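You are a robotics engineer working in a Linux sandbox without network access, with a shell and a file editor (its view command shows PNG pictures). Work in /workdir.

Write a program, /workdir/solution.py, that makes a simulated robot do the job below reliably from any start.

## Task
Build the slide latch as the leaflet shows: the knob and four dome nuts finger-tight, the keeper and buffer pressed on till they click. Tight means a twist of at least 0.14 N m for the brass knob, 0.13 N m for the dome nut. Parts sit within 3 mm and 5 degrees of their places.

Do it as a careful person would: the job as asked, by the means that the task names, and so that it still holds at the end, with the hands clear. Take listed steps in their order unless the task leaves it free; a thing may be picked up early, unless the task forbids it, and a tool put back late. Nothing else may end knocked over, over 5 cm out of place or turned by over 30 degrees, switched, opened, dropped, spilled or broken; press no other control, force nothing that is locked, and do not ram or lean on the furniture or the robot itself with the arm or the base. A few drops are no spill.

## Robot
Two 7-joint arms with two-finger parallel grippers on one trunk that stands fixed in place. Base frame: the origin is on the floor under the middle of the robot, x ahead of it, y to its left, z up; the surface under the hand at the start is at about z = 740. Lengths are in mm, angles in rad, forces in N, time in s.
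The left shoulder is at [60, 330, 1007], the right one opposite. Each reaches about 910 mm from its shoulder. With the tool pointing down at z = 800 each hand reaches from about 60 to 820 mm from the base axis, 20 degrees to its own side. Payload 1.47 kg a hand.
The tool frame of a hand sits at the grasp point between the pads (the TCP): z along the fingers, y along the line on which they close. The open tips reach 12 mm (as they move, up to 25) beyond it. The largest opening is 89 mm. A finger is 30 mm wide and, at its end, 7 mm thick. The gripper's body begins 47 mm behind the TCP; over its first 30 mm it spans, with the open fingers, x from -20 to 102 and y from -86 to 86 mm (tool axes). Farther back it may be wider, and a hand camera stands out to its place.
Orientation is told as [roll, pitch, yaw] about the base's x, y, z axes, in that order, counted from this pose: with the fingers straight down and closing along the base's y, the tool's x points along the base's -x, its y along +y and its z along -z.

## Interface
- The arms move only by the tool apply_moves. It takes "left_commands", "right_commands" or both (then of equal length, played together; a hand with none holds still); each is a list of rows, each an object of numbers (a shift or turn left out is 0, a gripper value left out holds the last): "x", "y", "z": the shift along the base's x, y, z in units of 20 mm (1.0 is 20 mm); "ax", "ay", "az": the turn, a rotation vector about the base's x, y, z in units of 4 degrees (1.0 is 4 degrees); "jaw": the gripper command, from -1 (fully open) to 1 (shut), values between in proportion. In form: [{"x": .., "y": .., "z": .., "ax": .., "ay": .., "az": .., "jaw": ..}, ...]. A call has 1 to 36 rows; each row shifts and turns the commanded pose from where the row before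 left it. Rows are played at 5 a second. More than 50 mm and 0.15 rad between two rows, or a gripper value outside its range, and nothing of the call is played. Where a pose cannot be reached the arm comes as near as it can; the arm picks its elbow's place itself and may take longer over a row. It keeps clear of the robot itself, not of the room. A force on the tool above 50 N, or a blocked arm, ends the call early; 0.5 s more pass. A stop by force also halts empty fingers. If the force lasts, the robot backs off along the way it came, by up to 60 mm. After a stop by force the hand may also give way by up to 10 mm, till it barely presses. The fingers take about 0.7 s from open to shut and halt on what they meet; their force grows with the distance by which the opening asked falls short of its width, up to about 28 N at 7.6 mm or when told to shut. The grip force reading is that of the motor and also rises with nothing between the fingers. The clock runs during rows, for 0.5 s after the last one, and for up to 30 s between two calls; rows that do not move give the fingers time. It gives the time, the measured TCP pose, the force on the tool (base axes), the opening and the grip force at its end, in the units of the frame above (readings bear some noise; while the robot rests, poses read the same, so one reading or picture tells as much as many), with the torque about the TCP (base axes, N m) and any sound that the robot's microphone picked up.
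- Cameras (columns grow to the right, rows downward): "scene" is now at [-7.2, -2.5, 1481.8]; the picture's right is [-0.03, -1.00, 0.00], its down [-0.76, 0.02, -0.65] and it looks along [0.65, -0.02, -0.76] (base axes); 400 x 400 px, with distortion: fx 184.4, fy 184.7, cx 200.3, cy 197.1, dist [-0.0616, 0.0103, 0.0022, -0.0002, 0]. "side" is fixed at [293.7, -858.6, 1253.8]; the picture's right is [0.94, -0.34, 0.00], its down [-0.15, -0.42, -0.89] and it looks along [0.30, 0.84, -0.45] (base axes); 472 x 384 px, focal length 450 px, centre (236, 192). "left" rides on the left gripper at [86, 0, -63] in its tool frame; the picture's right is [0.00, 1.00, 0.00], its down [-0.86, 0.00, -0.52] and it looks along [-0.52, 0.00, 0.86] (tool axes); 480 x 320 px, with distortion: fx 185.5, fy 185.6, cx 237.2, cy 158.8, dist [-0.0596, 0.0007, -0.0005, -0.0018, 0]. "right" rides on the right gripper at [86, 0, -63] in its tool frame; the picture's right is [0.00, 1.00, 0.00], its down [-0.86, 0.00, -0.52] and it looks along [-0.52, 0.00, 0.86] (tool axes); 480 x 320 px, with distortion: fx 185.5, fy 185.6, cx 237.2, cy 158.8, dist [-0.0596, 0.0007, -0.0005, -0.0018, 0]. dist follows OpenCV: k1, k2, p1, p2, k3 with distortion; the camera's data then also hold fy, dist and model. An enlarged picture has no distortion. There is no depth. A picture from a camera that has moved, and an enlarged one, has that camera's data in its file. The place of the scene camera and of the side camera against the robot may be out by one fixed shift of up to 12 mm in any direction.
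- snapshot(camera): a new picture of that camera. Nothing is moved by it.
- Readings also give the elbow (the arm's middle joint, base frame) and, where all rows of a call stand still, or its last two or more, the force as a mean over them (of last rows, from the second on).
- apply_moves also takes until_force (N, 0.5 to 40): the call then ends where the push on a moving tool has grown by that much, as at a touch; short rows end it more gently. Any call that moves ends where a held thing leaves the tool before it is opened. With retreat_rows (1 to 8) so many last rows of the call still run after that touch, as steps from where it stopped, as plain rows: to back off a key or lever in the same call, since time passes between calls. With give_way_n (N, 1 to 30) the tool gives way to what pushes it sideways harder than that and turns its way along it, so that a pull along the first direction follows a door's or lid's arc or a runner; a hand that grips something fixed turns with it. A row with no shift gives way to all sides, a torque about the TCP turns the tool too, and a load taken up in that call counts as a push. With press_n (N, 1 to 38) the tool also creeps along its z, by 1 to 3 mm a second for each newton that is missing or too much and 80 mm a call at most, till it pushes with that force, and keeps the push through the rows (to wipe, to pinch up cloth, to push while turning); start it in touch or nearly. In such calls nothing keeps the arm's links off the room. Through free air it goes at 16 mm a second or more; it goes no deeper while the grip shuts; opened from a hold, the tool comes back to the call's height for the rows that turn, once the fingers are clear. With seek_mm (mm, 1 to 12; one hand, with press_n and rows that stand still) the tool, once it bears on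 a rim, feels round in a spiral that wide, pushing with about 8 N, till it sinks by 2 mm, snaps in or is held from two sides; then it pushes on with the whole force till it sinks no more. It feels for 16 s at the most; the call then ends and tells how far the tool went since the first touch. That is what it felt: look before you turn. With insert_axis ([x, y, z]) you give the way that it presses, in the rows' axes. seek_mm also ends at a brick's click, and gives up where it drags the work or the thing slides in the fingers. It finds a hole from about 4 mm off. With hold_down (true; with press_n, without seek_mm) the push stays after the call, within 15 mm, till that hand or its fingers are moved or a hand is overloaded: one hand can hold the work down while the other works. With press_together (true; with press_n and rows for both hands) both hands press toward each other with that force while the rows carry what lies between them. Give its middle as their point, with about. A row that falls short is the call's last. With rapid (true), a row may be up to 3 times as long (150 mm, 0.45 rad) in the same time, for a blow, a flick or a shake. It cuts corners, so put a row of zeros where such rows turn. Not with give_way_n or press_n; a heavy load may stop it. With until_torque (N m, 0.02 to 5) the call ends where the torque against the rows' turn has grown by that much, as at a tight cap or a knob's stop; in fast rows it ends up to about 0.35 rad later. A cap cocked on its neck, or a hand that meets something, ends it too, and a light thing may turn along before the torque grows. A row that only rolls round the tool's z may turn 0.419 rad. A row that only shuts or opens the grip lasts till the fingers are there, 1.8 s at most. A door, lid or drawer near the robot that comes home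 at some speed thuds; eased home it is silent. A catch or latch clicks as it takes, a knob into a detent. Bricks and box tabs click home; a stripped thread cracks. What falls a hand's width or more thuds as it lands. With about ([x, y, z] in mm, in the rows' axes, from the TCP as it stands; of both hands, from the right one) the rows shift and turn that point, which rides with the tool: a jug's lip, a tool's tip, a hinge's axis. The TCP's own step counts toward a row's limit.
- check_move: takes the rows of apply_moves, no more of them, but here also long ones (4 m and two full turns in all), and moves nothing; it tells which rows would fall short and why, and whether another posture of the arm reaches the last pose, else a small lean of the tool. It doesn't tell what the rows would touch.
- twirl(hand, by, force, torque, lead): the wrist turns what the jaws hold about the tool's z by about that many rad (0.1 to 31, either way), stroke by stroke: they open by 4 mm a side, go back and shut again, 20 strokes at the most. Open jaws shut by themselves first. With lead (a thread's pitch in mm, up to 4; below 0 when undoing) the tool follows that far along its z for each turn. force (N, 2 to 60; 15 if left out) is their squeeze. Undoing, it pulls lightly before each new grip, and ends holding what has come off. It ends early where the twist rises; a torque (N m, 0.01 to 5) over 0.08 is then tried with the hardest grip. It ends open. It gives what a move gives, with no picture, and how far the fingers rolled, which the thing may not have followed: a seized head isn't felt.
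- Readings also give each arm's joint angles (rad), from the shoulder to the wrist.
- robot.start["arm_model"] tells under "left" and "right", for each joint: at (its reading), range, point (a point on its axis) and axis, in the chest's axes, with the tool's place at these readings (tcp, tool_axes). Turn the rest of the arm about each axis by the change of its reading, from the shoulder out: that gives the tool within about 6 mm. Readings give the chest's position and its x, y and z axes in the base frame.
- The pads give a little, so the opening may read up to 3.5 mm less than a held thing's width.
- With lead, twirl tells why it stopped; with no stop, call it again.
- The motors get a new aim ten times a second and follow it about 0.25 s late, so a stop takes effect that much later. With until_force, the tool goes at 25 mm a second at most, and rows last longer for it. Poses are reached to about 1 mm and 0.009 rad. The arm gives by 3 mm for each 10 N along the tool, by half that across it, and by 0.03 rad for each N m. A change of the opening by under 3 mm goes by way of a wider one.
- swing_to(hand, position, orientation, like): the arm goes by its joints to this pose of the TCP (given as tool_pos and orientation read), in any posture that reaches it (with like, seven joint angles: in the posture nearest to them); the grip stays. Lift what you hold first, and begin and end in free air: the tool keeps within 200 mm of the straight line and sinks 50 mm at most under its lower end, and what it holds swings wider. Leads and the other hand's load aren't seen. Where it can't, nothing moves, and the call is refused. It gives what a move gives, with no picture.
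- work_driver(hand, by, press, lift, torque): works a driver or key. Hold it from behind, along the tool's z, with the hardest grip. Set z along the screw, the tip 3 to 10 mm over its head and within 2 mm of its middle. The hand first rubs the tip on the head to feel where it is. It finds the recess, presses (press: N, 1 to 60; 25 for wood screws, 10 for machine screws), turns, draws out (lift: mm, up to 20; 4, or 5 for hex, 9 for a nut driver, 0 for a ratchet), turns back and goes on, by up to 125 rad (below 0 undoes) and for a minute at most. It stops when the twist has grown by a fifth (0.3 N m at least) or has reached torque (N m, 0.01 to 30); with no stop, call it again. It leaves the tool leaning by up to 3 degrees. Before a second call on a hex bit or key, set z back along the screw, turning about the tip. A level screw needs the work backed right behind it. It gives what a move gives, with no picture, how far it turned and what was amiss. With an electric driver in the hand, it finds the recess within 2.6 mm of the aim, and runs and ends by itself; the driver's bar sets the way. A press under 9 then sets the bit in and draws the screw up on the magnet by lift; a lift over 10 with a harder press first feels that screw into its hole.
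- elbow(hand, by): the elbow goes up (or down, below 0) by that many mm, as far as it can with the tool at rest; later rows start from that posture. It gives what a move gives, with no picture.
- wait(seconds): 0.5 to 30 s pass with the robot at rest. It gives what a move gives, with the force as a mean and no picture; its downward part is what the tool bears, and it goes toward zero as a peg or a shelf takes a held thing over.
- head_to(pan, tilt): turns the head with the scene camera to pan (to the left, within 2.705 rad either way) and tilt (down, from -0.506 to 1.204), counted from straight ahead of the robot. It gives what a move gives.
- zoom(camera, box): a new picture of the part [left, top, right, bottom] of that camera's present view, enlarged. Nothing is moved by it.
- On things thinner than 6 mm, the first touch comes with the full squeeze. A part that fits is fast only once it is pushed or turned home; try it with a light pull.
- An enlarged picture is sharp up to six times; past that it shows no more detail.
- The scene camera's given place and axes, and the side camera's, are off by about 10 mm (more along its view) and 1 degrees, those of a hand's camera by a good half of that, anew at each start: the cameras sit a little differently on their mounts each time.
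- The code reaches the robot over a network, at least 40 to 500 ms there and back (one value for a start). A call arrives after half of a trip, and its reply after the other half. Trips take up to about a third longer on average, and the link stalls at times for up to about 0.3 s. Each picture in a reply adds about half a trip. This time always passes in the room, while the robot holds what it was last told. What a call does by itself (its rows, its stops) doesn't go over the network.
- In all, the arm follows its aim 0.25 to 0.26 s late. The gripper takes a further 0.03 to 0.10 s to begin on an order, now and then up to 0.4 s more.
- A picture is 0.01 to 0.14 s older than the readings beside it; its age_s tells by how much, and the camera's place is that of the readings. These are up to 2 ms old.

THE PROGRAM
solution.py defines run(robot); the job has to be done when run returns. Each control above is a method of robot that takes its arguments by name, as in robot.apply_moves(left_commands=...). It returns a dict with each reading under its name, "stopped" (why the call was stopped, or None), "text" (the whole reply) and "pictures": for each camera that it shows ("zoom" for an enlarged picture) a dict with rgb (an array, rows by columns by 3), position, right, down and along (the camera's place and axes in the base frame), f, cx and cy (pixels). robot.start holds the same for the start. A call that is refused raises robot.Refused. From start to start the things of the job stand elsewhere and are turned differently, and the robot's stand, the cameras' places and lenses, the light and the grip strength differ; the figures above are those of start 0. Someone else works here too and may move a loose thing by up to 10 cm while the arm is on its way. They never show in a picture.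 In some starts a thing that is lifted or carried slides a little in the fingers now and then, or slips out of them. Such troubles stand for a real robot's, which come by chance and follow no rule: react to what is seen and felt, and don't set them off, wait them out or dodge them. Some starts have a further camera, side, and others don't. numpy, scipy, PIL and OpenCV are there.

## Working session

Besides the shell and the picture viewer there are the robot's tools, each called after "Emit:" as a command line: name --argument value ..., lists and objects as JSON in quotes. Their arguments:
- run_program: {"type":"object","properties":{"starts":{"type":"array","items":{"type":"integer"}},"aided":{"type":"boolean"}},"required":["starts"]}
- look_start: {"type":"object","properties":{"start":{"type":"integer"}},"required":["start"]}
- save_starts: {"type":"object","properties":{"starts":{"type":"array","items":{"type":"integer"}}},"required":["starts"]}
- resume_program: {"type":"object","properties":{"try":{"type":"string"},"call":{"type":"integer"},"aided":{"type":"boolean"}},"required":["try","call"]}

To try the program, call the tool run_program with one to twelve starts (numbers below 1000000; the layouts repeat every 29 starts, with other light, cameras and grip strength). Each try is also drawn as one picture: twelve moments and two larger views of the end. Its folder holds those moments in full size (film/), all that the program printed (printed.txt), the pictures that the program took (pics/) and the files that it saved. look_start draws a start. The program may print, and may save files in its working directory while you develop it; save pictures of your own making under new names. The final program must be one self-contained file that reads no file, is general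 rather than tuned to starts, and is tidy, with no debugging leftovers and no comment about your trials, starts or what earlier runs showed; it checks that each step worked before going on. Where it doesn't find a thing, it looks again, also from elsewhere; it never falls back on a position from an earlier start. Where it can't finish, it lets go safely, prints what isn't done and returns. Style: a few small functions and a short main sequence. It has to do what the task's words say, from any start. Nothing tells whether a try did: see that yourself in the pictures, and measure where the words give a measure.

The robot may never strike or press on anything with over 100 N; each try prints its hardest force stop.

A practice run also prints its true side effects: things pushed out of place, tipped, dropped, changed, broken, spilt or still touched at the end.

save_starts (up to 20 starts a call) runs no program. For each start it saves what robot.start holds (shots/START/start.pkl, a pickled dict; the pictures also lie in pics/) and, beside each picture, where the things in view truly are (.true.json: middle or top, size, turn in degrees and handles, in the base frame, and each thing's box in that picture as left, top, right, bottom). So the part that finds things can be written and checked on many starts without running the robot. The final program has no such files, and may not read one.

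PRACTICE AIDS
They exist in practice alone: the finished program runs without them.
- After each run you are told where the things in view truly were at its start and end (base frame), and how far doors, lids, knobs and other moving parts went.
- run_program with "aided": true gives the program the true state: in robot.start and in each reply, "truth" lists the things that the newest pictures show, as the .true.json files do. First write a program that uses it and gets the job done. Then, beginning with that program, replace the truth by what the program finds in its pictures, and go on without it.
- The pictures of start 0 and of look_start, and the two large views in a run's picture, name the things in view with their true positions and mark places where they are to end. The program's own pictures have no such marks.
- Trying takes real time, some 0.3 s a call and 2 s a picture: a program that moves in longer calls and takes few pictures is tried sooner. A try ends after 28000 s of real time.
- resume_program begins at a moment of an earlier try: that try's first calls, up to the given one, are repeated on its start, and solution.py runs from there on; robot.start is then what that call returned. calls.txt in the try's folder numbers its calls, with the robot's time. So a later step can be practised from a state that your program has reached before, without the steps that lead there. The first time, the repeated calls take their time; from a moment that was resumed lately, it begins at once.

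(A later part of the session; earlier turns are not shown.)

```bash
cd /workdir; cp -r dev/src dev/src_041; cat dev/src/1_geometry.py dev/src/2_shapes.py
```

```text
"""Builds the slide latch: liners, bar, guides, dome nuts, knob, buffer and keeper.

Lengths are in mm and angles in rad. A pose is a 4 x 4 matrix in the robot's base frame.
A part's own frame lies in the middle of its underside, with z up.
"""
from contextlib import suppress
from dataclasses import dataclass, replace
from functools import cached_property, lru_cache
from itertools import product

import cv2
import numpy as np
from numpy.linalg import inv, norm
from scipy import ndimage
from scipy.optimize import least_squares
from scipy.spatial import ConvexHull
from scipy.spatial.transform import Rotation

PI = np.pi
TABLE_Z = 740.0
PLATE_Z = TABLE_Z + 35


class Trouble(Exception):
    """A step did not work."""


SETBACKS = Trouble, ValueError, RuntimeError, cv2.error  # a picture or a fit that makes no sense counts as well


def retried(action, *arguments, **keywords):
    """The result of an action that is given three tries."""
    for _ in range(2):
        with suppress(*SETBACKS):
            return action(*arguments, **keywords)
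    return action(*arguments, **keywords)


# ---------------------------------------------------------------- geometry

def frame(x=0.0, y=0.0, z=0.0, yaw=0.0, pitch=0.0, roll=0.0):
    pose = np.eye(4)
    pose[:3, :3] = Rotation.from_euler("xyz", [roll, pitch, yaw]).as_matrix()
    pose[:3, 3] = x, y, z
    return pose


def nudge(step):
    """The pose for a shift and a rotation vector, six numbers in all."""
    pose = np.eye(4)
    pose[:3, :3] = Rotation.from_rotvec(step[3:6]).as_matrix()
    pose[:3, 3] = step[:3]
    return pose


def carry(pose, points):
    return np.asarray(points, float) @ pose[:3, :3].T + pose[:3, 3]


def shifted(pose, shift):
    pose = pose.copy()
    pose[:3, 3] += shift
    return pose


def raised(pose, height):
    return shifted(pose, (0, 0, height))


def turned(pose, point, rotvec):
    """The pose after a turn about a point."""
    return nudge(np.r_[point, rotvec]) @ shifted(pose, -np.asarray(point))


def shift_between(start, end):
    return end[:3, 3] - start[:3, 3]


def turn_between(start, end):
    return Rotation.from_matrix(end[:3, :3] @ start[:3, :3].T).as_rotvec()


def yaw_of(pose):
    return np.arctan2(pose[1, 0] - pose[0, 1], pose[0, 0] + pose[1, 1])


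def tilt_of(pose):
    return np.arccos(np.clip(pose[2, 2], -1, 1))


def wrap(angle, period=2 * PI):
    return (angle + period / 2) % period - period / 2


def box(xs, ys, zs):
    return np.stack(np.meshgrid(xs, ys, zs, indexing="ij"), -1).reshape(-1, 3).astype(float)


def faces(corners):
    """The planes that bound a convex solid."""
    return np.unique(ConvexHull(corners).equations.round(3), axis=0)


def lattice(corners, step):
    """Points that fill the box around these corners."""
    return box(*(np.linspace(low, high, int((high - low) / step) + 2)
                 for low, high in zip(corners.min(0), corners.max(0))))
# ---------------------------------------------------------------- shapes

class Shape:
    """Points on a thing's sharp edges and round skin, and the convex solids that make up its body."""

    def __init__(self):
        self.points = np.zeros((0, 3))
        self.ways = np.zeros((0, 3))  # the tangent of an edge, the normal of the skin
        self.skin = np.zeros(0, bool)
        self.solids = []

    @cached_property
    def hulls(self):
        return [faces(corners) for corners in self.solids]

    def add(self, points, ways, skin=False):
        self.points = np.vstack([self.points, points])
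        self.ways = np.vstack([self.ways, np.broadcast_to(ways, points.shape)])
        self.skin = np.r_[self.skin, np.full(len(points), skin)]
        return self

    def edges(self, starts, ends, step):
        for start, end in zip(starts, ends):
            length = norm(end - start)
            way = (end - start) / length
            self.add(start + np.linspace(1, length - 1, np.clip(int(length / step), 2, 32))[:, None] * way, way)
        return self

    def outline(self, corners, step):
        corners = np.array(corners, float)
        return self.edges(corners, np.roll(corners, 1, 0), step)

    def prism(self, section, depth, step):
        near = np.array(section, float)
        return self.outline(near, step).outline(near + depth, step).edges(near, near + depth, step)

    def ring(self, x, y, z, radius, count=None):
        angle = np.linspace(0, 2 * PI, count or int(8 + 4 * radius), endpoint=False)
        cos, sin = np.cos(angle), np.sin(angle)
        return self.add(np.c_[x + radius * cos, y + radius * sin, z + 0 * angle], np.c_[-sin, cos, 0 * angle])

    def solid(self, corners):
        self.solids.append(np.array(corners, float))
        return self

    def post(self, x, y, profile):
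        angle = np.linspace(0, 2 * PI, 16, endpoint=False)
        return self.solid([(x + r * np.cos(a), y + r * np.sin(a), z) for r, z in profile for a in angle])

    def lathe(self, profile):
        """A convex solid of revolution; the profile lists (radius, z) from below."""
        profile = np.array(profile, float)
        angle = np.linspace(0, 2 * PI, 96, endpoint=False)
        cos, sin = np.cos(angle), np.sin(angle)
        for (radius, z), slope in zip(profile, np.gradient(profile, axis=0)):
            out, up = slope / norm(slope)
            self.add(np.c_[radius * cos, radius * sin, z + 0 * cos], np.c_[up * cos, up * sin, 0 * cos - out], True)
        return self.post(0, 0, np.vstack([profile[:-1:3], profile[-1]]))


def rectangle(left, right, half, z):
    return [(left, -half, z), (right, -half, z), (right, half, z), (left, half, z)]


def channel_shape(length, outer, inner, back, web, lips, step):
    """A U-section along x: its back, the inner face of its web and its lips lie at these heights."""
    side = [(outer, back), (outer, lips), (inner, lips), (inner, web)]
    section = [(-length / 2, y, z) for y, z in side] + [(-length / 2, -y, z) for y, z in side[::-1]]
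    shape, ends = Shape().prism(section, (length, 0, 0), step), (-length / 2, length / 2)
    for sign in (-1, 1):
        shape.solid(box(ends, (sign * inner, sign * outer), (back, lips)))
    return shape.solid(box(ends, (-outer, outer), (back, web)))


def liner_shape():
    return channel_shape(23.9, 15.45, 11.65, 0.1, 5, 15.9, 1.2)


def guide_shape():
    shape = channel_shape(23.7, 39.9, 16.2, 21.8, 13.3, 0.2, 2)
    for y, z in product((-28, 28), (0.2, 21.8)):
        shape.ring(0, y, z, 5.8)
    return shape


def keeper_shape():
    return channel_shape(33.8, 34.9, 13.5, 21.9, 14.4, 0.1, 2).ring(0, 25, 0.1, 3.6).ring(0, -25, 0.1, 3.6)


def bar_shape():
    below, above = np.array(rectangle(-10.9, 10.9, 84.9, 0.2)), np.array(rectangle(-10.6, 10.6, 84.5, 9.8))
    shape = Shape().outline(below, 2).outline(above, 1).edges(below, above, 2).ring(0, 0, 16.3, 2.9, 36)
    return shape.solid(np.vstack([below, above])).post(0, 0, [(3.6, 10), (3.6, 15.5)])


def nut_shape():
    hexagon = np.array([(9.8 * np.cos(a), 9.8 * np.sin(a), 0.1) for a in np.arange(1, 12, 2) * PI / 6])
    shape = Shape().prism(hexagon, (0, 0, 8.2), 1.2).ring(0, 0, 0.1, 5.2)
    shape.solid(np.vstack([hexagon, hexagon + (0, 0, 8.2)]))
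    return shape.lathe([(7.9 * np.cos(a), 10.3 + 8.5 * np.sin(a)) for a in np.linspace(-0.2, 1.4, 17)])


def knob_shape():
    radii = [9.4, 11.6, 13.0, 13.9, 14.5, 14.8, 14.9, 14.95, 15, 15, 14.95, 14.85, 14.65, 14.4, 14, 13.5, 12.9, 12,
             10.4, 7.3]
    shape = Shape().ring(0, 0, 0.1, 4.2).ring(0, 0, 0.1, 12.9).ring(0, 0, 8, 12.9)
    shape.lathe([(13, z) for z in np.linspace(0.5, 7.5, 6)])
    return shape.lathe([(8, z) for z in np.linspace(8, 20, 7)]).lathe(np.c_[radii, np.arange(20.4, 40)])


def buffer_shape():
    shape = Shape().ring(0, 0, 0.1, 3.6, 36).ring(0, 0, 0.1, 10).ring(0, 0, 15.9, 10).ring(0, 0, 17.9, 7.9)
    return shape.post(0, 0, [(10, 15.9), (7.9, 17.9)]).lathe([(10, z) for z in np.linspace(0.5, 15.9, 11)])


def base_shape():
    """The base with its origin on the plate, midway between the pockets, and x toward the keeper."""
    shape = Shape()
    for left, right, half, z in ((-149.8, 149.8, 54.8, -6.3), (-135, 80, 43, 0), (86, 135, 43, 0)):
        shape.outline(rectangle(left, right, half, z - 0.6), 4).solid(box((left, right), (-half, half), (-35, z)))
    for sign in (-1, 1):
        for x in (-45, 45):
            shape.ring(x, 28 * sign, 29.4, 4).post(x, 28 * sign, [(5, 0), (5, 29)])
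        shape.ring(-125, 32 * sign, 0.1, 3.9).ring(0, 34 * sign, 0.1, 3.9)
    for x, y in ((-116, 0), (108, -25), (108, 25)):
        shape.ring(x, y, 9.4, 2.1).post(x, y, [(3, 0), (3, 9)])
    return shape


def tip_depth(opening):
    """How far the finger tips reach beyond the TCP."""
    return np.interp(opening, (22, 36, 45, 67, 89), (25.2, 24.6, 23.7, 19.7, 12))


def finger_solids(opening, margin=0.0):
    """The pads, their backs and the knuckles, in the tool frame."""
    tip, inner = tip_depth(opening), opening / 2
    pieces = ((15, 0, 7, 0, 39), (9, 5, 12.5, 7, 45), (15, -1, 20, 38, 75))
    return [box((-half - margin, half + margin), (sign * (inner + near - margin), sign * (inner + far + margin)),
                (tip - low + margin, tip - high))
            for half, near, far, low, high in pieces for sign in (-1, 1)]


@lru_cache(None)
def hand_points(opening):
    """Points throughout the fingers, the gripper's body with its camera, and the wrist, in the tool frame."""
    fingers = [lattice(solid, step) for solid, step in zip(finger_solids(opening), (5, 5, 8, 8, 12, 12))]
    body = [lattice(box((-22, 22), (-86, 86), (-47, -77)), 16), lattice(box((66, 114), (-22, 22), (-50, -90)), 20),
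            lattice(box((-62, 66), (-24, 24), (-82,)), 20), lattice(box((-40, 40), (-70, 70), (-100,)), 25),
            lattice(box((-65, 65), (-65, 65), (-135, -300)), 45)]
    return np.vstack(fingers + body)


@dataclass(frozen=True)
class Handle:
    """A way to take an upright part: across this direction and width, with the finger tips this high."""
    yaw: float
    width: float
    tips: float
    slack: float  # how far from the pads' middle the part may sit
    offset: float = 0.0  # how far from the part's middle the fingers meet
    play: float = 10.0  # by how much the jaws open to let go


@dataclass(frozen=True, eq=False)
class Kind:
    """A sort of part. It looks the same after a turn by period; only its first handle suits its seat."""
    name: str
    shape: Shape
    colour: str
    period: float
    entry: float  # the height over its seat at which it is still clear of it
    waist: float  # the height at which it is taken when it has fallen
    joint: str
    rests: tuple  # the other ways in which it can lie
    handles: tuple

    @property
    def turns(self):
        return np.arange(0, 2 * PI - 0.01, self.period or PI / 6)

    @cached_property
    def bounds(self):
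        corners = np.vstack(self.shape.solids)
        return box(*np.c_[corners.min(0), corners.max(0)])

    @cached_property
    def size(self):
        return np.ptp(self.bounds, axis=0).max()

    def lying(self, turn, x, y, floor):
        """The pose, turned like this, in which the part's middle is over x, y and it just touches the floor."""
        middle = carry(turn, self.bounds.mean(0))
        lowest = carry(turn, np.vstack(self.shape.solids))[:, 2].min()
        return shifted(turn, (x - middle[0], y - middle[1], floor - lowest))


BASE = base_shape()
ON_SIDE, ON_FLANK, ON_BACK = frame(pitch=PI / 2), frame(roll=PI / 2), frame(pitch=PI)
ON_STUD = 2.46  # how far the bar is rolled over when it rests on its stud and one edge
LINER = Kind("liner", liner_shape(), "grey", PI, 7, 8, "loose", (ON_SIDE, ON_FLANK, ON_BACK),
             (Handle(0, 24, 5, 0), Handle(0, 24, 1.3, 14), Handle(PI / 2, 31, 2, 15), Handle(PI / 2, 4, 7, 14, 13.5)))
BAR = Kind("slide bar", bar_shape(), "grey", PI, 15, 5, "loose", (ON_SIDE, frame(pitch=ON_STUD), ON_BACK),
           (Handle(0, 22, 1.5, 22), *(Handle(yaw, 8, 9.7, 11) for yaw in np.arange(6) * PI / 6)))
GUIDE = Kind("guide", guide_shape(), "dark", PI, 34, 15, "loose", (ON_SIDE, ON_BACK),
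             (Handle(0, 24, 14, 22), Handle(PI / 2, 80, 4, 15)))
NUT = Kind("dome nut", nut_shape(), "grey", PI / 3, 14, 5, "thread", (ON_SIDE, frame(pitch=1.8), frame(roll=1.9)),
           (Handle(0, 17, 1.3, 10), *(Handle(yaw, 18.5, 1.3, 11) for yaw in (-PI / 12, PI / 12, PI / 6))))
KNOB = Kind("knob", knob_shape(), "brass", 0, 11, 29, "thread", (frame(pitch=1.5), ON_BACK), (Handle(0, 30, 18, 8),))
BUFFER = Kind("buffer", buffer_shape(), "red", 0, 14, 9, "snap", (ON_SIDE, ON_BACK), (Handle(0, 20, 3, 10),))
KEEPER = Kind("keeper", keeper_shape(), "brass", PI, 14, 15, "snap", (ON_SIDE, ON_BACK),
              (Handle(0, 34, 13.5, 15), Handle(PI / 2, 70, 4, 15)))
KINDS = LINER, BAR, GUIDE, NUT, KNOB, BUFFER, KEEPER
EDGES = Handle(0, 10, 0, 0, play=18), Handle(PI, 10, 0, 0, play=18)  # across the thickness of a rolled-over bar

STEPS = [(LINER, frame(-45, 0, -3)), (LINER, frame(45, 0, -3)), (BAR, frame(0, 0, 2, PI / 2)),
         (GUIDE, frame(-45)), (GUIDE, frame(45)), *((NUT, frame(x, y, 22)) for y in (28, -28) for x in (-45, 45)),
         (KNOB, frame(0, 0, 12)), (BUFFER, frame(-116)), (KEEPER, frame(108))]
BAR_STEP, KNOB_STEP = 2, 9


@dataclass(eq=False)
class Part:
    kind: Kind
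    pose: np.ndarray

    @property
    def solids(self):
        return [carry(self.pose, solid) for solid in self.kind.shape.solids]

    @property
    def middle(self):
        return carry(self.pose, self.kind.bounds.mean(0))

    @property
    def upright(self):
        return tilt_of(self.pose) < 0.07

    @property
    def aloft(self):
        """Whether it lies on the base or leans on it."""
        return self.middle[2] > TABLE_Z + 24

    def covers(self, point, margin):
        return (np.abs(carry(inv(self.pose), point) - self.kind.bounds.mean(0))
                < np.ptp(self.kind.bounds, axis=0) / 2 + margin).all()

    def offset(self, seat):
        """How far it is from the seat, in the seat's axes."""
        return (inv(seat) @ self.pose)[:3, 3]

    def seated(self, seat, height=1.8):
        play = 2.2, 8 if self.kind is BAR else 2.2, height
        aligned = self.kind.period < PI or abs(wrap(yaw_of(self.pose) - yaw_of(seat), PI)) < 0.07
        return self.upright and aligned and (np.abs(self.offset(seat)) < play).all()

    def surroundings(self, margin):
        corners = carry(self.pose, self.kind.bounds)
        return np.vstack([corners + shift for shift in box((-margin, margin), (-margin, margin), (0,))])
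```

```bash
cd /workdir; cat dev/src/3_vision.py dev/src/4_arms.py dev/src/5_base.py
```

```text
# ---------------------------------------------------------------- vision

MAP_SIZE = (900, 1400)


def on_map(points):
    """Column and row on the map of the table, which shows it as the robot faces it."""
    return (700, 1050) - np.asarray(points)[..., 1::-1]


def paint(picture, pixels, value):
    cv2.fillConvexPoly(picture, cv2.convexHull(np.round(pixels).astype(np.int32)), value)


def disc(size):
    return cv2.getStructuringElement(cv2.MORPH_ELLIPSE, (size, size))


def morph(mask, operation, size):
    return cv2.morphologyEx(np.uint8(mask), operation, disc(size)) > 0


def grown(mask, margin):
    return morph(mask, cv2.MORPH_DILATE, 2 * margin + 1)


def hidden(hulls, points, eye):
    """Which of the points lie behind one of the convex hulls, seen from the eye."""
    behind = np.zeros(len(points), bool)
    for planes in hulls:
        start, end = (planes[:, :3] @ np.atleast_2d(place).T + planes[:, 3:] + 0.25 for place in (points, eye))
        if not ((start.min(1, initial=1) > 0) & (end[:, 0] > 0)).any():
            crossing = start / np.where(start == end, 1, start - end)
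            enter = np.where(start > 0, np.where(end <= 0, crossing, 2), 0).max(0)
            leave = np.where((start <= 0) & (end > 0), crossing, 1).min(0)
            behind |= enter < leave
    return behind


class View:
    """An enlarged picture, the camera's pose and the solids that may stand in the way."""

    def __init__(self, rgb, focal, centre, camera, screens=()):
        self.rgb, self.focal, self.centre, self.camera = rgb, focal, centre, camera
        self.size = np.array(rgb.shape[1::-1])
        self.screens = list(screens)

    @cached_property
    def hulls(self):
        """Each screen's faces, and the corners of the box that it takes up in the picture."""
        return [(faces(corners), self.pixels(corners).min(0), self.pixels(corners).max(0)) for corners in self.screens]

    def pixels(self, points, pose=np.eye(4)):
        seen = carry(inv(self.camera) @ pose, points)
        return seen[..., :2] / np.maximum(seen[..., 2:], 1) * self.focal + self.centre

    def scale(self, pose):
        """Pixels per mm at this pose."""
        return self.focal / (inv(self.camera) @ pose)[2, 3]

    def ground(self, pixel, z):
        """The point at height z that this pixel shows."""
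        ray = self.camera[:3, :3] @ np.r_[(pixel - self.centre) / self.focal, 1]
        return self.camera[:3, 3] + ray * (z - self.camera[2, 3]) / ray[2]

    def colours(self, pixels):
        pixels = np.asarray(pixels, np.float32)
        return cv2.remap(self.rgb, pixels[..., 0], pixels[..., 1], cv2.INTER_CUBIC, borderMode=cv2.BORDER_REPLICATE)

    def inside(self, pixels, border=4):
        return ((pixels > border) & (pixels < self.size - border)).all(-1)

    def covered(self, solids):
        """A mask of the pixels that these solids cover."""
        mask = np.zeros(self.rgb.shape[:2], np.uint8)
        for corners in solids:
            paint(mask, self.pixels(corners), 1)
        return mask > 0

    def from_above(self):
        """The same sight redrawn on the map of the table, a pixel to the mm, and a mask of what it shows."""
        eye = self.camera[:3, 3]
        camera = frame(*eye, -PI / 2, 0, PI)
        top = View(np.zeros(MAP_SIZE), eye[2] - TABLE_Z, on_map(eye), camera, self.screens)
        corners = box((500, 600), (0, 100), (TABLE_Z,))
        warp = cv2.getPerspectiveTransform(*(view.pixels(corners).astype(np.float32) for view in (self, top)))
        top.rgb = cv2.warpPerspective(self.rgb, warp, MAP_SIZE[::-1], borderMode=cv2.BORDER_REPLICATE)
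        shown = cv2.warpPerspective(np.float32(~self.covered(self.screens)), warp, MAP_SIZE[::-1]) > 0.99
        return top, shown

    def contour(self, shape, pose):
        """The shape's points that show as edges, their pixels and the edges' normals."""
        eye = (inv(pose) @ self.camera)[:3, 3]
        sight = eye - shape.points
        sight /= norm(sight, axis=1, keepdims=True)
        facing = np.abs((sight * shape.ways).sum(1))
        shown = np.where(shape.skin, facing < 0.034, facing < 0.96) & self.inside(self.pixels(shape.points, pose))
        tangents = np.where(shape.skin[:, None], np.cross(shape.ways, sight), shape.ways)[shown]
        points = shape.points[shown]
        pixels = self.pixels(points, pose)
        first, last = pixels.min(0, initial=np.inf), pixels.max(0, initial=0)
        screens = [planes for planes, low, high in self.hulls if min(*(last - low), *(high - first)) > 0]
        shown = ~hidden(shape.hulls, points, eye) & ~hidden(screens, carry(pose, points), self.camera[:3, 3])
        points, pixels = points[shown], pixels[shown]
        along = self.pixels(points + 0.1 * tangents[shown], pose) - pixels
        return points, pixels, along[:, ::-1] * (-1, 1) / norm(along, axis=1, keepdims=True)

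    def edge_offsets(self, pixels, normals, reach):
        """How far along each normal the likeliest edge lies, in pixels, and how strong it is."""
        steps = np.arange(-np.ceil(reach) - 1, np.ceil(reach) + 1.1, 0.5)
        lines = pixels[:, None] + normals[:, None] * steps[:, None]
        sideways = normals[:, None, ::-1] * (1, -1)
        profile = np.mean([self.colours(lines + sideways * shift) for shift in (-2, -1, 0, 1, 2)], 0)
        slope, steps = norm(profile[:, 2:] - profile[:, :-2], axis=2), steps[2:-2]
        before, here, after = slope[:, :-2], slope[:, 1:-1], slope[:, 2:]
        merit = np.sqrt(here) * (here > before) * (here >= after) * np.exp(-(steps / reach) ** 2)
        best = np.arange(len(pixels)), merit.argmax(1)
        vertex = (before - after)[best] / np.minimum((before - 2 * here + after)[best], -1e-6) / 4
        return steps[best[1]] + np.clip(vertex, -0.5, 0.5), here[best] * (merit[best] > 0)

    def edge_field(self, shrink):
        """The local edge direction as cosine and sine of twice its angle, faded out where there is no edge."""
        small = cv2.resize(self.rgb, None, fx=shrink, fy=shrink, interpolation=cv2.INTER_AREA)
        across, down = (cv2.Sobel(small, -1, *order) / 8 for order in ((1, 0), (0, 1)))
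        tensor = np.dstack([(across ** 2 - down ** 2).sum(2), 2 * (across * down).sum(2)])
        field = tensor / ((across ** 2 + down ** 2).sum(2, keepdims=True) + 25)
        return cv2.GaussianBlur(field, (0, 0), 0.7)

    def matcher(self, shape, point, shifts):
        """A function that scores a pose near the point, for each of the shifts, by the edges that it lies on."""
        shrink = min(1.0, 1.3 / self.scale(frame(*point)))
        offsets = np.round((self.pixels(point + shifts) - self.pixels(point)) * shrink).astype(int)
        span = np.abs(offsets).max() + 1
        field = np.pad(self.edge_field(shrink), ((span, span + 2), (span, span + 2), (0, 0)))
        cells = (offsets + span) @ (1, 2 * span + 1)

        def scores(pose):
            _, pixels, normals = self.contour(shape, pose)
            doubled = np.c_[normals[:, 0] ** 2 - normals[:, 1] ** 2, 2 * normals.prod(1)].astype(np.float32)
            total = np.zeros((2 * span + 1,) * 2, np.float32)
            for (u, v), way in zip(((pixels + 0.5) * shrink).astype(int), doubled):
                total += field[v:v + 2 * span + 1, u:u + 2 * span + 1] @ way
            return total.ravel()[cells] / (len(pixels) + 10)

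        return scores


def search(shape, views, guesses, radius, rises=(0,)):
    """The guess that matches the views best, shifted by up to the radius and by one of the rises: (score, pose)."""
    steps = np.linspace(-radius, radius, 2 * int(radius / 0.75) + 1)
    shifts = box(steps, steps, rises)
    matchers = [view.matcher(shape, carry(guesses[0], shape.points.mean(0)), shifts) for view in views]
    best = -1.0, guesses[0]
    for guess in guesses:
        scores = sum(matcher(guess) for matcher in matchers) / len(views)
        if scores.max() > best[0]:
            best = scores.max(), shifted(guess, shifts[scores.argmax()])
    return best


def fit(shape, views, placed, spread, reaches, x=0.0):
    """Finds the unknowns x for which the shape at placed(x, view) lies on the edges in the views.

    spread is each unknown's likely size; reaches tells round by round how far to look for an edge, in mm.
    Gives x and the share of the contour that was matched.
    """
    spread = np.array(spread, float)
    x, matched = x + 0 * spread, [[False]]
    for reach in reaches:
        rows, gaps, matched = [np.diag(1 / spread)], [-x / spread], [[False] * 5]
        for view in views:
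            pose = placed(x, view)
            points, pixels, normals = view.contour(shape, pose)
            if not len(points):
                continue
            scale = view.scale(pose)
            offsets, strength = view.edge_offsets(pixels, normals, max(2.0, reach * scale))
            slopes = [((view.pixels(points, placed(x + step, view)) - pixels) * normals).sum(1) / 1e-4
                      for step in np.eye(len(x)) * 1e-4]
            weight = np.sqrt(np.minimum(strength / 8, 1) * (strength > 1.5)) / (1 + (2 * offsets / scale / reach) ** 2)
            rows.append(np.transpose(slopes) * weight[:, None] / scale / reach)
            gaps.append(offsets * weight / scale / reach)
            matched.append(np.clip(strength / 5 - 0.1, 0, 1) * (np.abs(offsets) < 0.7 + 0.33 * scale))
        x = x + np.linalg.lstsq(np.vstack(rows), np.concatenate(gaps), rcond=None)[0]
    return x, np.concatenate(matched).mean()


def refine(shape, views, pose, spread, reaches=(2, 1.5, 1, 1, 0.7, 0.5, 0.5)):
    """The pose that fits the views best, near the given one, and the share of the contour that was matched."""
    x, share = fit(shape, views, lambda x, view: pose @ nudge(x), spread, reaches)
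    return pose @ nudge(x), share


# ---------------------------------------------------------------- arms

DOWN = np.diag([-1.0, 1.0, -1.0, 1.0])
CAMERA_ON_TOOL = frame(86, 0, -63, pitch=-0.5438) @ frame(yaw=PI / 2)
REACH = 636  # from shoulder to wrist, with the elbow still a little bent
FULL_OPENING = 89
PLUMB = [0, 0, -1]


class Link:
    """The robot, its newest readings and all that it has heard."""

    def __init__(self, robot):
        self.robot = robot
        self.state = robot.start
        self.sounds = []
        self.arms = [Arm(self, "right"), Arm(self, "left")]

    def call(self, control, **arguments):
        try:
            reply = getattr(self.robot, control)(**arguments)
        except self.robot.Refused as refusal:
            raise Trouble(f"{control} was refused: {refusal}") from None
        if "left_tool_pos" in reply:
            self.state = reply
        self.sounds += str(reply.get("heard", "")).replace(",", " ").split()
        return reply


class Arm:
    def __init__(self, link, side):
        self.link, self.side = link, side
        self.sign = 1 if side == "left" else -1
        self.shoulder = np.array([60, 330 * self.sign, 1007.0])
        self.rest = frame(340, 480 * self.sign, 985, PI) @ DOWN
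        self.mount = CAMERA_ON_TOOL
        self.load = None

    def read(self, name):
        return np.array(self.link.state[f"{self.side}_{name}"], float)

    @property
    def pose(self):
        return frame(*self.read("tool_pos"), *self.read("orientation")[::-1]) @ DOWN

    @property
    def opening(self):
        return float(self.read("width"))

    @property
    def parked(self):
        return norm(shift_between(self.pose, self.rest)) < 30

    def heading(self, point):
        return np.arctan2(point[1] - self.shoulder[1], point[0] - self.shoulder[0])

    def spin(self, pose):
        """The wrist's turn at a pose: 0 with the camera on the far side, and at its stops near +-PI."""
        return wrap(yaw_of(pose @ DOWN) - self.heading(pose[:3, 3]) - PI)

    def stretch(self, pose):
        """The distance from shoulder to wrist that a pose needs."""
        way = carry(pose, (0, 0, -246.8)) - self.shoulder
        along = way @ pose[:3, 2]
        return np.hypot(along, norm(way - along * pose[:3, 2]) - 76)

    def reaches(self, pose):
        return 190 < self.stretch(pose) < REACH and abs(self.spin(pose)) < 2.45 and pose[1, 3] * self.sign > -260

    def drawn_in(self, pose):
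        """The pose, shifted toward the shoulder if it is out of reach."""
        heading = self.heading(pose[:3, 3])
        return shifted(pose, min(0, REACH + 4 - self.stretch(pose)) * np.array([np.cos(heading), np.sin(heading), 0]))

    def path(self, target, step, start=None):
        """Poses from here to the target, turning the way that the wrist's stops allow."""
        start = self.pose if start is None else start
        wound = self.sign * self.read("joint angles")[6]
        turn = self.spin(target) - wound - wrap(self.spin(start) - wound)
        turn += self.heading(target[:3, 3]) - self.heading(start[:3, 3])
        leans = [turn_between(frame(yaw=yaw_of(pose @ DOWN)), pose @ DOWN) for pose in (start, target)]
        leans = [lean @ frame(yaw=yaw_of(pose @ DOWN))[:3, :3] for lean, pose in zip(leans, (start, target))]
        shift = shift_between(start, target)
        count = int(max(norm(shift) / step, (abs(turn) + norm(leans[1] - leans[0])) / 0.14)) + 1
        return [frame(*start[:3, 3] + shift * share, yaw_of(start @ DOWN) + turn * share)
                @ nudge(np.r_[0, 0, 0, leans[0] + (leans[1] - leans[0]) * share]) @ DOWN
                for share in np.linspace(0, 1, count + 1)[1:]]

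    def play(self, steps, **options):
        """Plays the steps, each a pose of the tool or an opening of the jaws; gives the reason if it was stopped."""
        rows, pose = [], self.pose
        for step in steps:
            if np.isscalar(step):
                rows.append({"jaw": float(np.clip(1 - 2 * step / FULL_OPENING, -1, 1))})
            else:
                move = np.r_[shift_between(pose, step) / 20, np.degrees(turn_between(pose, step)) / 4]
                rows.append(dict(zip(("x", "y", "z", "ax", "ay", "az"), move.tolist())))
                pose = step
        for first in range(0, len(rows), 36):
            reply = self.link.call("apply_moves", **{f"{self.side}_commands": rows[first:first + 36]}, **options)
            if reply["stopped"]:
                return reply["stopped"]
        return None

    def follow(self, poses, opening=None):
        """Goes through the poses in free air, and makes sure that it arrives."""
        stopped = self.play(poses if opening is None or abs(opening - self.opening) < 1.5 else [opening] + poses)
        if not stopped and norm(shift_between(self.pose, poses[-1])) > 4:
            stopped = self.play(self.path(poses[-1], 20))
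        if stopped or norm(shift_between(self.pose, poses[-1])) > 8 or norm(turn_between(self.pose, poses[-1])) > 0.08:
            raise Trouble(f"the {self.side} hand did not get where it should ({stopped or 'out of reach'})")

    def move(self, target, step=45):
        self.follow([self.drawn_in(pose) for pose in self.path(target, step)])

    def settle(self, target, tolerance):
        """Works off what is left of the way to the target."""
        for gain in (1, 0.8, 0.7, 0.6, 0.6):
            shift, turn = shift_between(self.pose, target), turn_between(self.pose, target)
            if norm(shift * (1, 1, 0.7)) < tolerance and norm(turn) < 0.014:
                break
            self.follow(self.path(turned(shifted(self.pose, gain * shift), self.pose[:3, 3], gain * turn), 10))

    def feel(self, target, force, step=1.2):
        """Goes toward the target till something resists with this force; tells whether anything did."""
        stopped = self.play(self.path(target, step), until_force=force)
        if stopped and "left the tool" in stopped:
            raise Trouble("the part left the fingers")
        return bool(stopped)

    def relax(self, limit=3.5):
        """Gives way till the tool bears next to no force."""
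        for _ in range(4):
            force = self.read("contact_force")
            if norm(force) > limit:
                self.play([shifted(self.pose, force * (0.12, 0.12, 0.25))])

    def set_jaws(self, opening):
        self.play([opening])

    @property
    def laden(self):
        return self.load is not None and self.load.held

    @property
    def locked(self):
        """Whether the elbow is too straight to bend again by itself."""
        return self.read("joint angles")[3] < 0.45

    @property
    def tangled(self):
        return np.abs(self.read("joint angles")[[2, 4]]).max() > 0.5

    def untangle(self):
        """Swings to rest in the posture with the elbow up."""
        like = [-self.sign * self.heading(self.rest[:3, 3]), -0.3, 0, 2.4, 0, 1.0, 0]
        with suppress(Trouble):
            retried(self.link.call, "swing_to", hand=self.side, position=self.rest[:3, 3].tolist(),
                    orientation=[0, 0, PI], like=like)

    def look(self, points, screens=()):
        """An enlarged picture of these points from the hand's camera."""
        self.link.call("wait", seconds=0.5)
        camera, lens = self.pose @ self.mount, self.link.robot.start["pictures"][self.side]
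        seen = carry(inv(camera), points)
        flat = seen[:, :2] / np.maximum(seen[:, 2:], 1)
        square = np.minimum((flat ** 2).sum(1, keepdims=True), 3)
        pixels = flat * (1 + lens["dist"][0] * square + lens["dist"][1] * square ** 2) * lens["f"]
        size = np.array(lens["rgb"].shape[1::-1])
        low, high = (np.clip(corner + (lens["cx"], lens["cy"]), 0, size) for corner in (pixels.min(0), pixels.max(0)))
        half = size / 2 * np.clip(((high - low) / size).max(), 1 / 6, 0.9)
        middle = np.clip((low + high) / 2, half, size - half)
        reply = self.link.call("zoom", camera=self.side, box=np.r_[middle - half, middle + half].tolist())
        fingers = [carry(self.pose, solid) for solid in finger_solids(self.opening, 0.7)]
        picture = reply["pictures"]["zoom"]
        rgb = cv2.GaussianBlur(picture["rgb"].astype(np.float32), (0, 0), 0.8)
        return View(rgb, picture["f"], np.array([picture["cx"], picture["cy"]]) - 0.5, camera, fingers + list(screens))

    def viewpoint(self, point, distance, spin=0.0, tilt=0.0):
        """A tool pose from which the camera sees the point clear of the fingers, leaning as the reach demands."""
        heading = self.heading(point)
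        pose = frame(yaw=heading + PI + spin, pitch=tilt) @ DOWN
        pose[:3, 3] = point - carry(pose @ self.mount, (0, -0.2 * distance, distance))
        for lean in np.arange(0, 0.9, 0.05):
            leant = turned(pose, point, lean * np.array([np.sin(heading), -np.cos(heading), 0]))
            if self.stretch(leant) < REACH - 10:
                return leant
        raise Trouble(f"the {self.side} hand cannot get a look at {np.round(point)}")
# ---------------------------------------------------------------- the base and the cameras

def find_base(arm):
    """Looks over the table till it sees the base; gives its rough pose."""
    for y in (-100, -300, 100):
        arm.move(frame(400, y, 1080, 0, -0.3) @ DOWN)
        view = arm.look(box((440, 830), (y - 230, y + 320), (PLATE_Z,)))
        guesses = [frame(630, y + 45, PLATE_Z, yaw - PI / 2) for yaw in np.arange(-0.15, 0.16, 0.03)]
        _, rough = search(BASE, [view.from_above()[0]], guesses, 220)
        base, share = max((sight_base(view, rough @ frame(yaw=yaw)) for yaw in (0, PI)), key=lambda found: found[1])
        if share > 0.7:
            return frame(*view.ground(view.pixels(base[:3, 3]), PLATE_Z), yaw_of(base))
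    raise Trouble("the base was not found")


def sight_base(view, base):
    """Where the base seems to be in a view whose camera pose is only roughly known, and how well it matches."""
    best = base, 0.0
    for z in (0, 5, -5, 10, -10, 15, -15):
        _, rough = search(BASE, [view], [base @ frame(z=z, yaw=yaw) for yaw in (-0.02, -0.01, 0, 0.01, 0.02)], 25)
        found = refine(BASE, [view], rough, (3, 3, 5, 0.01, 0.01, 0.02), (3, 3, 2, 2, 1.5, 1.5, 1, 1, 0.7, 0.5, 0.5))
        best = max(best, found, key=lambda found: found[1])
        if best[1] > 0.85:
            break
    return best


def calibrate(arm, base, doubt):
    """Sets the pose of the hand's camera from views of the base; gives the base's pose, in doubt by so many mm."""
    spread = np.r_[6, 6, 6, 0.015, 0.015, 0.015, doubt * np.array([1, 1, 0.05, 0.002])]
    x, marks = 0 * spread, []

    def placed(x, view):
        return view.camera @ inv(view.camera @ nudge(x[:6])) @ base @ frame(*x[6:])

    def gaps(x):
        return np.concatenate([x / spread] + [(view.pixels(points[::20], placed(x, view)) - pixels[::20]).ravel()
                                              for view, (points, pixels, _) in marks])

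    for along, spin, tilt, distance in calibration_looks(arm, base):
        arm.move(arm.viewpoint(carry(base, (along, 0, 10)), distance, spin, tilt))
        view = arm.look(carry(base, box((along - 70, along + 70), (-40, 40), (0,))))
        seen, share = sight_base(view, placed(x, view))
        if share > 0.7:
            marks.append((view, view.contour(BASE, seen)))
            x = least_squares(gaps, x, x_scale=spread, loss="soft_l1").x
    x, share = fit(BASE, [view for view, _ in marks], placed, spread, (1, 0.7, 0.5, 0.5, 0.5), x)
    debug('calibrated', arm.side, len(marks), round(share, 2), x * np.r_[1, 1, 1, 1e3, 1e3, 1e3, 1, 1, 1, 1e3])
    if len(marks) < 3 or share < 0.7:
        raise Trouble(f"the {arm.side} camera could not be set against the base")
    arm.mount = arm.mount @ nudge(x[:6])
    return base @ frame(*x[6:])


def calibration_looks(arm, base):
    """Where along the base to look, with which spin and tilt of the hand, and from how far."""
    near = 90 * np.sign(arm.sign * base[1, 0])
    far = -near if arm.sign * base[1, 3] > -50 else 0
    return ((near / 3, 0, 0.5, 230), (near / 3, -1.7 * arm.sign, 0.1, 190), (far, 0, 0, 180), (near, 0, 0, 180),
            (near / 3, 1.7 * arm.sign, 0.1, 190))
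```

```bash
cd /workdir; cat dev/src/6_bench.py
```

```text
# ---------------------------------------------------------------- what lies on the table

class Sight:
    """A view redrawn on the map and sorted into bare table and all else."""

    def __init__(self, view):
        self.view = view
        self.top, shown = view.from_above()
        log = np.log(np.maximum(self.top.rgb, 0) + 10)
        light, green, warm = log.mean(2), log @ np.float32([-0.5, 1, -0.5]), log @ np.float32([0.5, 0, -0.5])
        plain = shown & (np.abs(warm) < 0.25) & (light > 4)
        if plain.sum() < 500:
            raise Trouble("no table in view")
        plain &= green >= np.percentile(green[plain], 60)
        light, green, warm = (tone - np.median(tone[plain]) for tone in (light, green, warm))
        edgy = morph(np.hypot(cv2.Sobel(light, -1, 1, 0), cv2.Sobel(light, -1, 0, 1)) > 0.45, cv2.MORPH_CLOSE, 5)
        odd = (np.hypot(green, warm / 1.5) > 0.052) | (light < -0.7) | (light > 0.45) | edgy
        shown = morph(shown, cv2.MORPH_ERODE, 7)
        odd = morph(morph(odd & shown, cv2.MORPH_CLOSE, 3), cv2.MORPH_OPEN, 5)
        table = np.zeros(MAP_SIZE, np.uint8)
        paint(table, np.argwhere(morph(shown & ~odd, cv2.MORPH_OPEN, 13) | plain & ~shown)[:, ::-1], 1)
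        self.frame = shown & table.any(0)
        self.beyond = ~np.maximum.accumulate(shown)
        self.pale = self.frame & odd & (light > -0.25)
        self.shown = shown & morph(table, cv2.MORPH_ERODE, 5)
        self.odd = self.shown & odd
        red, brass = (warm > 0.2) & (green < -0.25), (warm > 0.13) & (green > -0.1)
        self.colours = {"red": red, "brass": brass, "dark": (light < -0.25) & ~red & ~brass, "grey": ~red & ~brass}

    def outline(self, part):
        return grown(self.top.covered(part.solids), 1)

    def overlap(self, part):
        """How well the part's outline and colour agree with what is not bare table."""
        outline = self.outline(part)
        seen = outline & self.shown
        whole = seen.sum() > 0.6 * outline.sum() and self.view.inside(self.view.pixels(part.surroundings(6))).all()
        if not whole or self.colours[part.kind.colour][seen].mean() < 0.3:
            return 0.0
        return (seen & self.odd).sum() / (seen | self.odd & grown(outline, 8)).sum()

    def recognise(self, blob):
        """The part that explains the blob best, if any does."""
        best, found = 0.58, None
        for kind, radius in product(KINDS, (1, 0.25 * np.sqrt(blob.sum()) + 8)):
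            guesses = self.guesses(kind, blob)
            if guesses:
                part = Part(kind, search(kind.shape, [self.view], guesses, radius)[1])
                share = locate(part, self.view, radius / 10)
                score = self.overlap(part) * (0.6 + 0.4 * share)
                if score > best:
                    best, found = score, part
        return found

    def guesses(self, kind, blob):
        """Poses in which an upright part of this kind might make up the blob."""
        middle, sides, angle = cv2.minAreaRect(cv2.findNonZero(np.uint8(blob)))
        if not 0.7 < max(sides) / kind.size < 2.2 + 15 / kind.size or self.colours[kind.colour][blob].mean() < 0.2:
            return []
        if kind.size > 60:
            yaws = -np.radians(angle + 90 * (sides[1] > sides[0])) + np.arange(-7, 8) * 2.2 / kind.size
        else:
            yaws = np.arange(0, kind.period + 0.01, 0.13)
        x, y, _ = self.top.ground(np.array(middle), TABLE_Z + kind.bounds[:, 2].mean())
        return [frame(x, y, TABLE_Z, yaw) for yaw in yaws]

    def parts(self):
        """Finds the parts, and strikes them from what is unexplained."""
        found, waiting = [], blobs(self.odd)
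        while waiting:
            blob = waiting.pop()
            part = self.recognise(blob)
            if part:
                found.append(part)
                self.odd &= ~grown(self.outline(part), 3)
                waiting += blobs(blob & morph(self.odd, cv2.MORPH_OPEN, 9))
        return found


def blobs(mask, least=130, most=9000):
    count, labels, stats, _ = cv2.connectedComponentsWithStats(np.uint8(mask))
    return [labels == label for label in range(1, count) if least < stats[label, cv2.CC_STAT_AREA] < most]


def locate(part, view, doubt=3.0):
    """Fits the pose of a part that lies on something level to the view; gives the share of its edges found."""
    start = part.pose

    def placed(x, _):
        return turned(shifted(start, (x[0], x[1], 0)), start[:3, 3] + (x[0], x[1], 0), (0, 0, x[2]))

    x, share = fit(part.kind.shape, [view], placed, (doubt, doubt, 0.05), (2, 1.5, 1, 1, 0.7, 0.5, 0.5))
    part.pose = placed(x, view)
    return share


def spot(part, view, radius=10, swing=4):
    """Finds the part anew within the radius and so many steps of turn; gives the share of its edges found."""
    turns = min(0.13, 2.6 / part.kind.size) * np.arange(-swing, swing + 1) if part.kind.period else [0]
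    guesses = [turned(part.pose, part.middle, (0, 0, turn)) for turn in turns]
    poses = [search(part.kind.shape, [view], guesses, within)[1] for within in (1, radius)]
    poses += [search(part.kind.shape, [view], [guess], 4)[1] for guess in guesses[::2]]
    options = [Part(part.kind, pose) for pose in [part.pose] + poses]
    shares = [locate(option, view) for option in options]
    part.pose = options[np.argmax(shares)].pose
    return max(shares)


def changes(before, after, solids):
    """The places on these solids where two views from one place differ, the largest first."""
    corners = box((500, 700), (-100, 100), (PLATE_Z,))
    warp = cv2.getPerspectiveTransform(*(view.pixels(corners).astype(np.float32) for view in (before, after)))
    old = cv2.warpPerspective(before.rgb, warp, after.size, borderMode=cv2.BORDER_REPLICATE)
    region = after.covered(solids)
    old = old * np.median((after.rgb[region] + 1) / (old[region] + 1), 0).astype(np.float32)
    old, new = np.log(np.maximum(old, 0) + 20), np.log(np.maximum(after.rgb, 0) + 20)
    gap = np.maximum(new - cv2.dilate(old, disc(3)), cv2.erode(old, disc(3)) - new).max(2)
    found = blobs(morph(morph(gap > 0.15, cv2.MORPH_CLOSE, 7), cv2.MORPH_OPEN, 5), 120, np.inf)
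    found = sorted((blob for blob in found if (blob & region).sum() > 80), key=np.sum, reverse=True)
    return [after.ground(np.array(ndimage.center_of_mass(blob)[::-1]), PLATE_Z + 12) for blob in found]


def rough_poses(part, views, heights):
    """Where a part might lie near its place: the best match for each level, way of lying and quarter turn."""
    kind, (x, y, _) = part.kind, part.middle
    floors = map_values(heights, part.middle + lattice(box(*[(-kind.size / 2, kind.size / 2)] * 2, (0,)), 4))
    levels = [level for level in (TABLE_Z, PLATE_Z, PLATE_Z + 18) if floors.min() - 9 < level < floors.max() + 9]
    lays = [frame(), *kind.rests]
    if np.ptp(floors):
        rolls = [frame(pitch=roll) for roll in np.arange(8) * PI / 4] if kind.size > 60 else lays
        lays = lays + [frame(roll=lean * min(1, 80 / kind.size)) @ roll for lean in (0.35, 0.7) for roll in rolls]
    for level, lay, quarter in product(levels, lays, range(4)):
        yaws = quarter * PI / 2 + np.arange(0, PI / 2, min(0.2, 6 / kind.size))
        guesses = [kind.lying(frame(yaw=yaw) @ lay, x, y, level) for yaw in yaws]
        yield search(kind.shape, views, guesses, 11 + kind.size / 6, np.arange(-8, 9, 2))


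def rolled_over(kind, pose):
    """The poses with the same outline, but another face up."""
    middle, sides = kind.bounds.mean(0), np.ptp(kind.bounds, axis=0)
    for axis, quarters in product(np.eye(3)[:2], (1, 2, 3)):
        turn = turned(frame(), middle, axis * quarters * PI / 2)
        if np.abs(np.abs(turn[:3, :3] @ sides) - sides).max() < 9:
            yield pose @ turn


def climb(kind, views, pose):
    """Tips, turns and shifts a pose by ever smaller steps while it matches the views better."""
    sides = np.ptp(kind.bounds, axis=0)
    turns = box(*[(0, -1, 1)] * 3) * np.minimum(1, 40 / np.maximum(np.roll(sides, 1), np.roll(sides, 2)))
    for step in (0.3, 0.3, 0.15, 0.15, 0.07):
        guesses = [pose @ turned(frame(), kind.bounds.mean(0), step * turn) for turn in turns]
        _, pose = search(kind.shape, views, guesses, 3 + step * kind.size / 3, np.arange(-4.5, 5, 1.5))
    return pose


def identify(part, views, solids):
    """Finds how a part lies near its place, on the table or on these solids; gives the share of its edges found."""
    kind, shape, heights = part.kind, part.kind.shape, relief(solids)
    floor = cv2.erode(heights, disc(7))

    def judged(pose):
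        pose, share = refine(shape, views, pose, (2, 2, 2, 0.1, 0.1, 0.1), (2, 2, 1.5, 1.5, 1, 1, 0.7, 0.5, 0.5))
        count = sum(len(view.contour(shape, pose)[0]) for view in views)
        sunk = np.clip(-clearance(floor, pose, shape.points) - 1.5, 0, 5)
        score = share * count / (count + 30) + search(shape, views, [pose], 1)[0]
        return score + 0.07 * (tilt_of(pose) < 0.3) - 0.04 * sunk, share - 0.1 * sunk, pose

    options = [judged(pose) for pose in [part.pose] + best_poses(rough_poses(part, views, heights), 30)]
    options += [judged(climb(kind, views, pose)) for pose in best_poses(options, 5)]
    options += [judged(climb(kind, views, pose)) for pose in rolled_over(kind, *best_poses(options, 1))]
    for score, share, pose in sorted(options, key=lambda option: -option[0])[:6]: debug("    ? rest", round(score, 2), round(share, 2), Part(part.kind, pose).middle, round(np.degrees(tilt_of(pose))))
    _, share, part.pose = max(options, key=lambda option: option[0])
    return share


def best_poses(options, count):
    """Of options that begin with a score and end with a pose, the best poses."""
    return [option[-1] for option in sorted(options, key=lambda option: -option[0])[:count]]


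class Bench:
    """What is known of the table: the base, the parts built in, the loose ones and all else that stands there."""

    def __init__(self, base):
        self.base = base
        self.built = {}  # by step
        self.loose = []
        self.mishaps = {}  # for each kind, the places where something went wrong with such a part
        self.oddities = []  # places on the base that have changed for no known reason
        self.searched = []  # the places where a part was looked for in vain, during the present step
        self.tried = []  # the poses at which a hand has taken hold, during the present step
        self.picture = None  # of the base, before the present step
        self.table, self.clutter, self.card, self.bare = np.zeros((4,) + MAP_SIZE, bool)

    @property
    def todo(self):
        return [step for step in range(len(STEPS)) if step not in self.built]

    @property
    def wanted(self):
        return STEPS[self.todo[0]][0]

    @property
    def aloft(self):
        """The parts, of the kinds still to be fitted, that lie loose on the base."""
        return [part for part in self.loose if part.aloft and any(STEPS[step][0] is part.kind for step in self.todo)]

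    def next_step(self, kind):
        return next(step for step in self.todo if STEPS[step][0] is kind)

    def seat(self, kind):
        """The next free seat for a part of this kind. The knob's goes along with the bar."""
        seat = self.base @ STEPS[self.next_step(kind)][1]
        return seat @ frame(self.built[BAR_STEP].offset(seat)[0]) if kind is KNOB else seat

    def within(self, point):
        """Whether a point is clear of the other job's things, which stand further left."""
        return point[1] < self.base[1, 3] + 470

    def forget(self, part):
        self.loose = [other for other in self.loose if other is not part]

    def add(self, part):
        """Notes a loose part, in place of whatever was thought to lie there."""
        footprint = np.zeros(MAP_SIZE, np.uint8)
        paint(footprint, on_map(np.vstack(part.solids)), 1)
        self.clutter &= ~grown(footprint, 15)
        self.card &= ~grown(footprint, 6)
        self.loose = [other for other in self.loose if other is not part and not part.covers(other.middle, 4)] + [part]

    def build_in(self, part):
        self.forget(part)
        self.built[self.next_step(part.kind)] = part
        self.picture, self.searched, self.tried = None, [], []

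    def fixed(self, without=None):
        """The solids of the base and of what is built on it."""
        built = (part.solids for part in self.built.values() if part is not without)
        return sum(built, [carry(self.base, solid) for solid in BASE.solids])

    def solids(self, without=None):
        return sum((part.solids for part in self.loose if part is not without), self.fixed(without))

    def scan(self, view):
        """Takes in all that the view shows."""
        sight = Sight(view)
        found = [part for part in sight.parts() if self.within(part.middle)]
        kept = [part for part in self.loose
                if part.aloft or (sight.odd | ~sight.shown)[sight.outline(part)].mean() > 0.6]
        self.loose = found + kept
        rest = ~grown(sight.top.covered(sum((part.solids for part in self.loose), [])), 4)
        card = morph(morph(sight.pale & rest, cv2.MORPH_CLOSE, 3), cv2.MORPH_OPEN, 9)
        card[int(on_map(self.base[:3, 3])[1]) - 60:] = False
        self.card[sight.frame] = False
        for blob in blobs(card, 2000, np.inf):
            self.card |= blob & (grown(blob, 3) & sight.beyond).any()
        self.clutter[sight.shown] = morph(sight.odd & rest, cv2.MORPH_OPEN, 7)[sight.shown]
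        self.bare |= sight.shown & ~self.table & rest & ~self.clutter
        self.table |= sight.shown

    def strays(self, kind, thorough):
        """Places where a lost part may lie, the likeliest first: things that have turned up, or any small thing."""
        def odds(place):
            return (min(norm(place - mishap) for mishap in self.mishaps.get(kind, [self.base[:2, 3]]))
                    + 400 * sum(norm(place - other) < 12 for other in self.searched))

        found = self.oddities + [part.middle[:2] for part in self.loose if map_values(self.bare, [part.middle]).all()]
        for mask in [morph(self.clutter & self.bare, cv2.MORPH_OPEN, 7)] + [self.clutter] * thorough:
            found += [(1050, 700) - np.array(ndimage.center_of_mass(blob))
                      for blob in blobs(mask, kind.size ** 2 / 25 + 60, 6000)]
        places = []
        for place in sorted(filter(self.within, found), key=odds):
            if (thorough or odds(place) < 200) and all(norm(place - other) > 8 for other in places):
                places.append(place)
        return places[:5]

    def heights(self, without=None):
        """The map of how high things stand. The leaflets lean back from their feet."""
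        behind = np.cumsum(np.maximum.accumulate(self.card[::-1]), 0)[::-1]
        others = np.maximum(25 * self.clutter, (behind > 0) * np.minimum(20 + 2.9 * behind, 275))
        return np.maximum(np.float32(TABLE_Z + others), relief(self.solids(without)))


def relief(solids):
    """The map of how high these solids stand."""
    heights = np.full(MAP_SIZE, TABLE_Z, np.float32)
    for corners in sorted(solids, key=lambda corners: corners[:, 2].max()):
        paint(heights, on_map(corners), corners[:, 2].max())
    return heights


def map_values(picture, points):
    columns, rows = np.clip(np.round(on_map(points)), 0, np.subtract(MAP_SIZE[::-1], 1)).astype(int).T
    return picture[rows, columns]


def clearance(heights, pose, points):
    """How far the points, carried by the pose, stay above all that stands on the table."""
    points = carry(pose, points)
    return (points[:, 2] - map_values(heights, points)).min()
```

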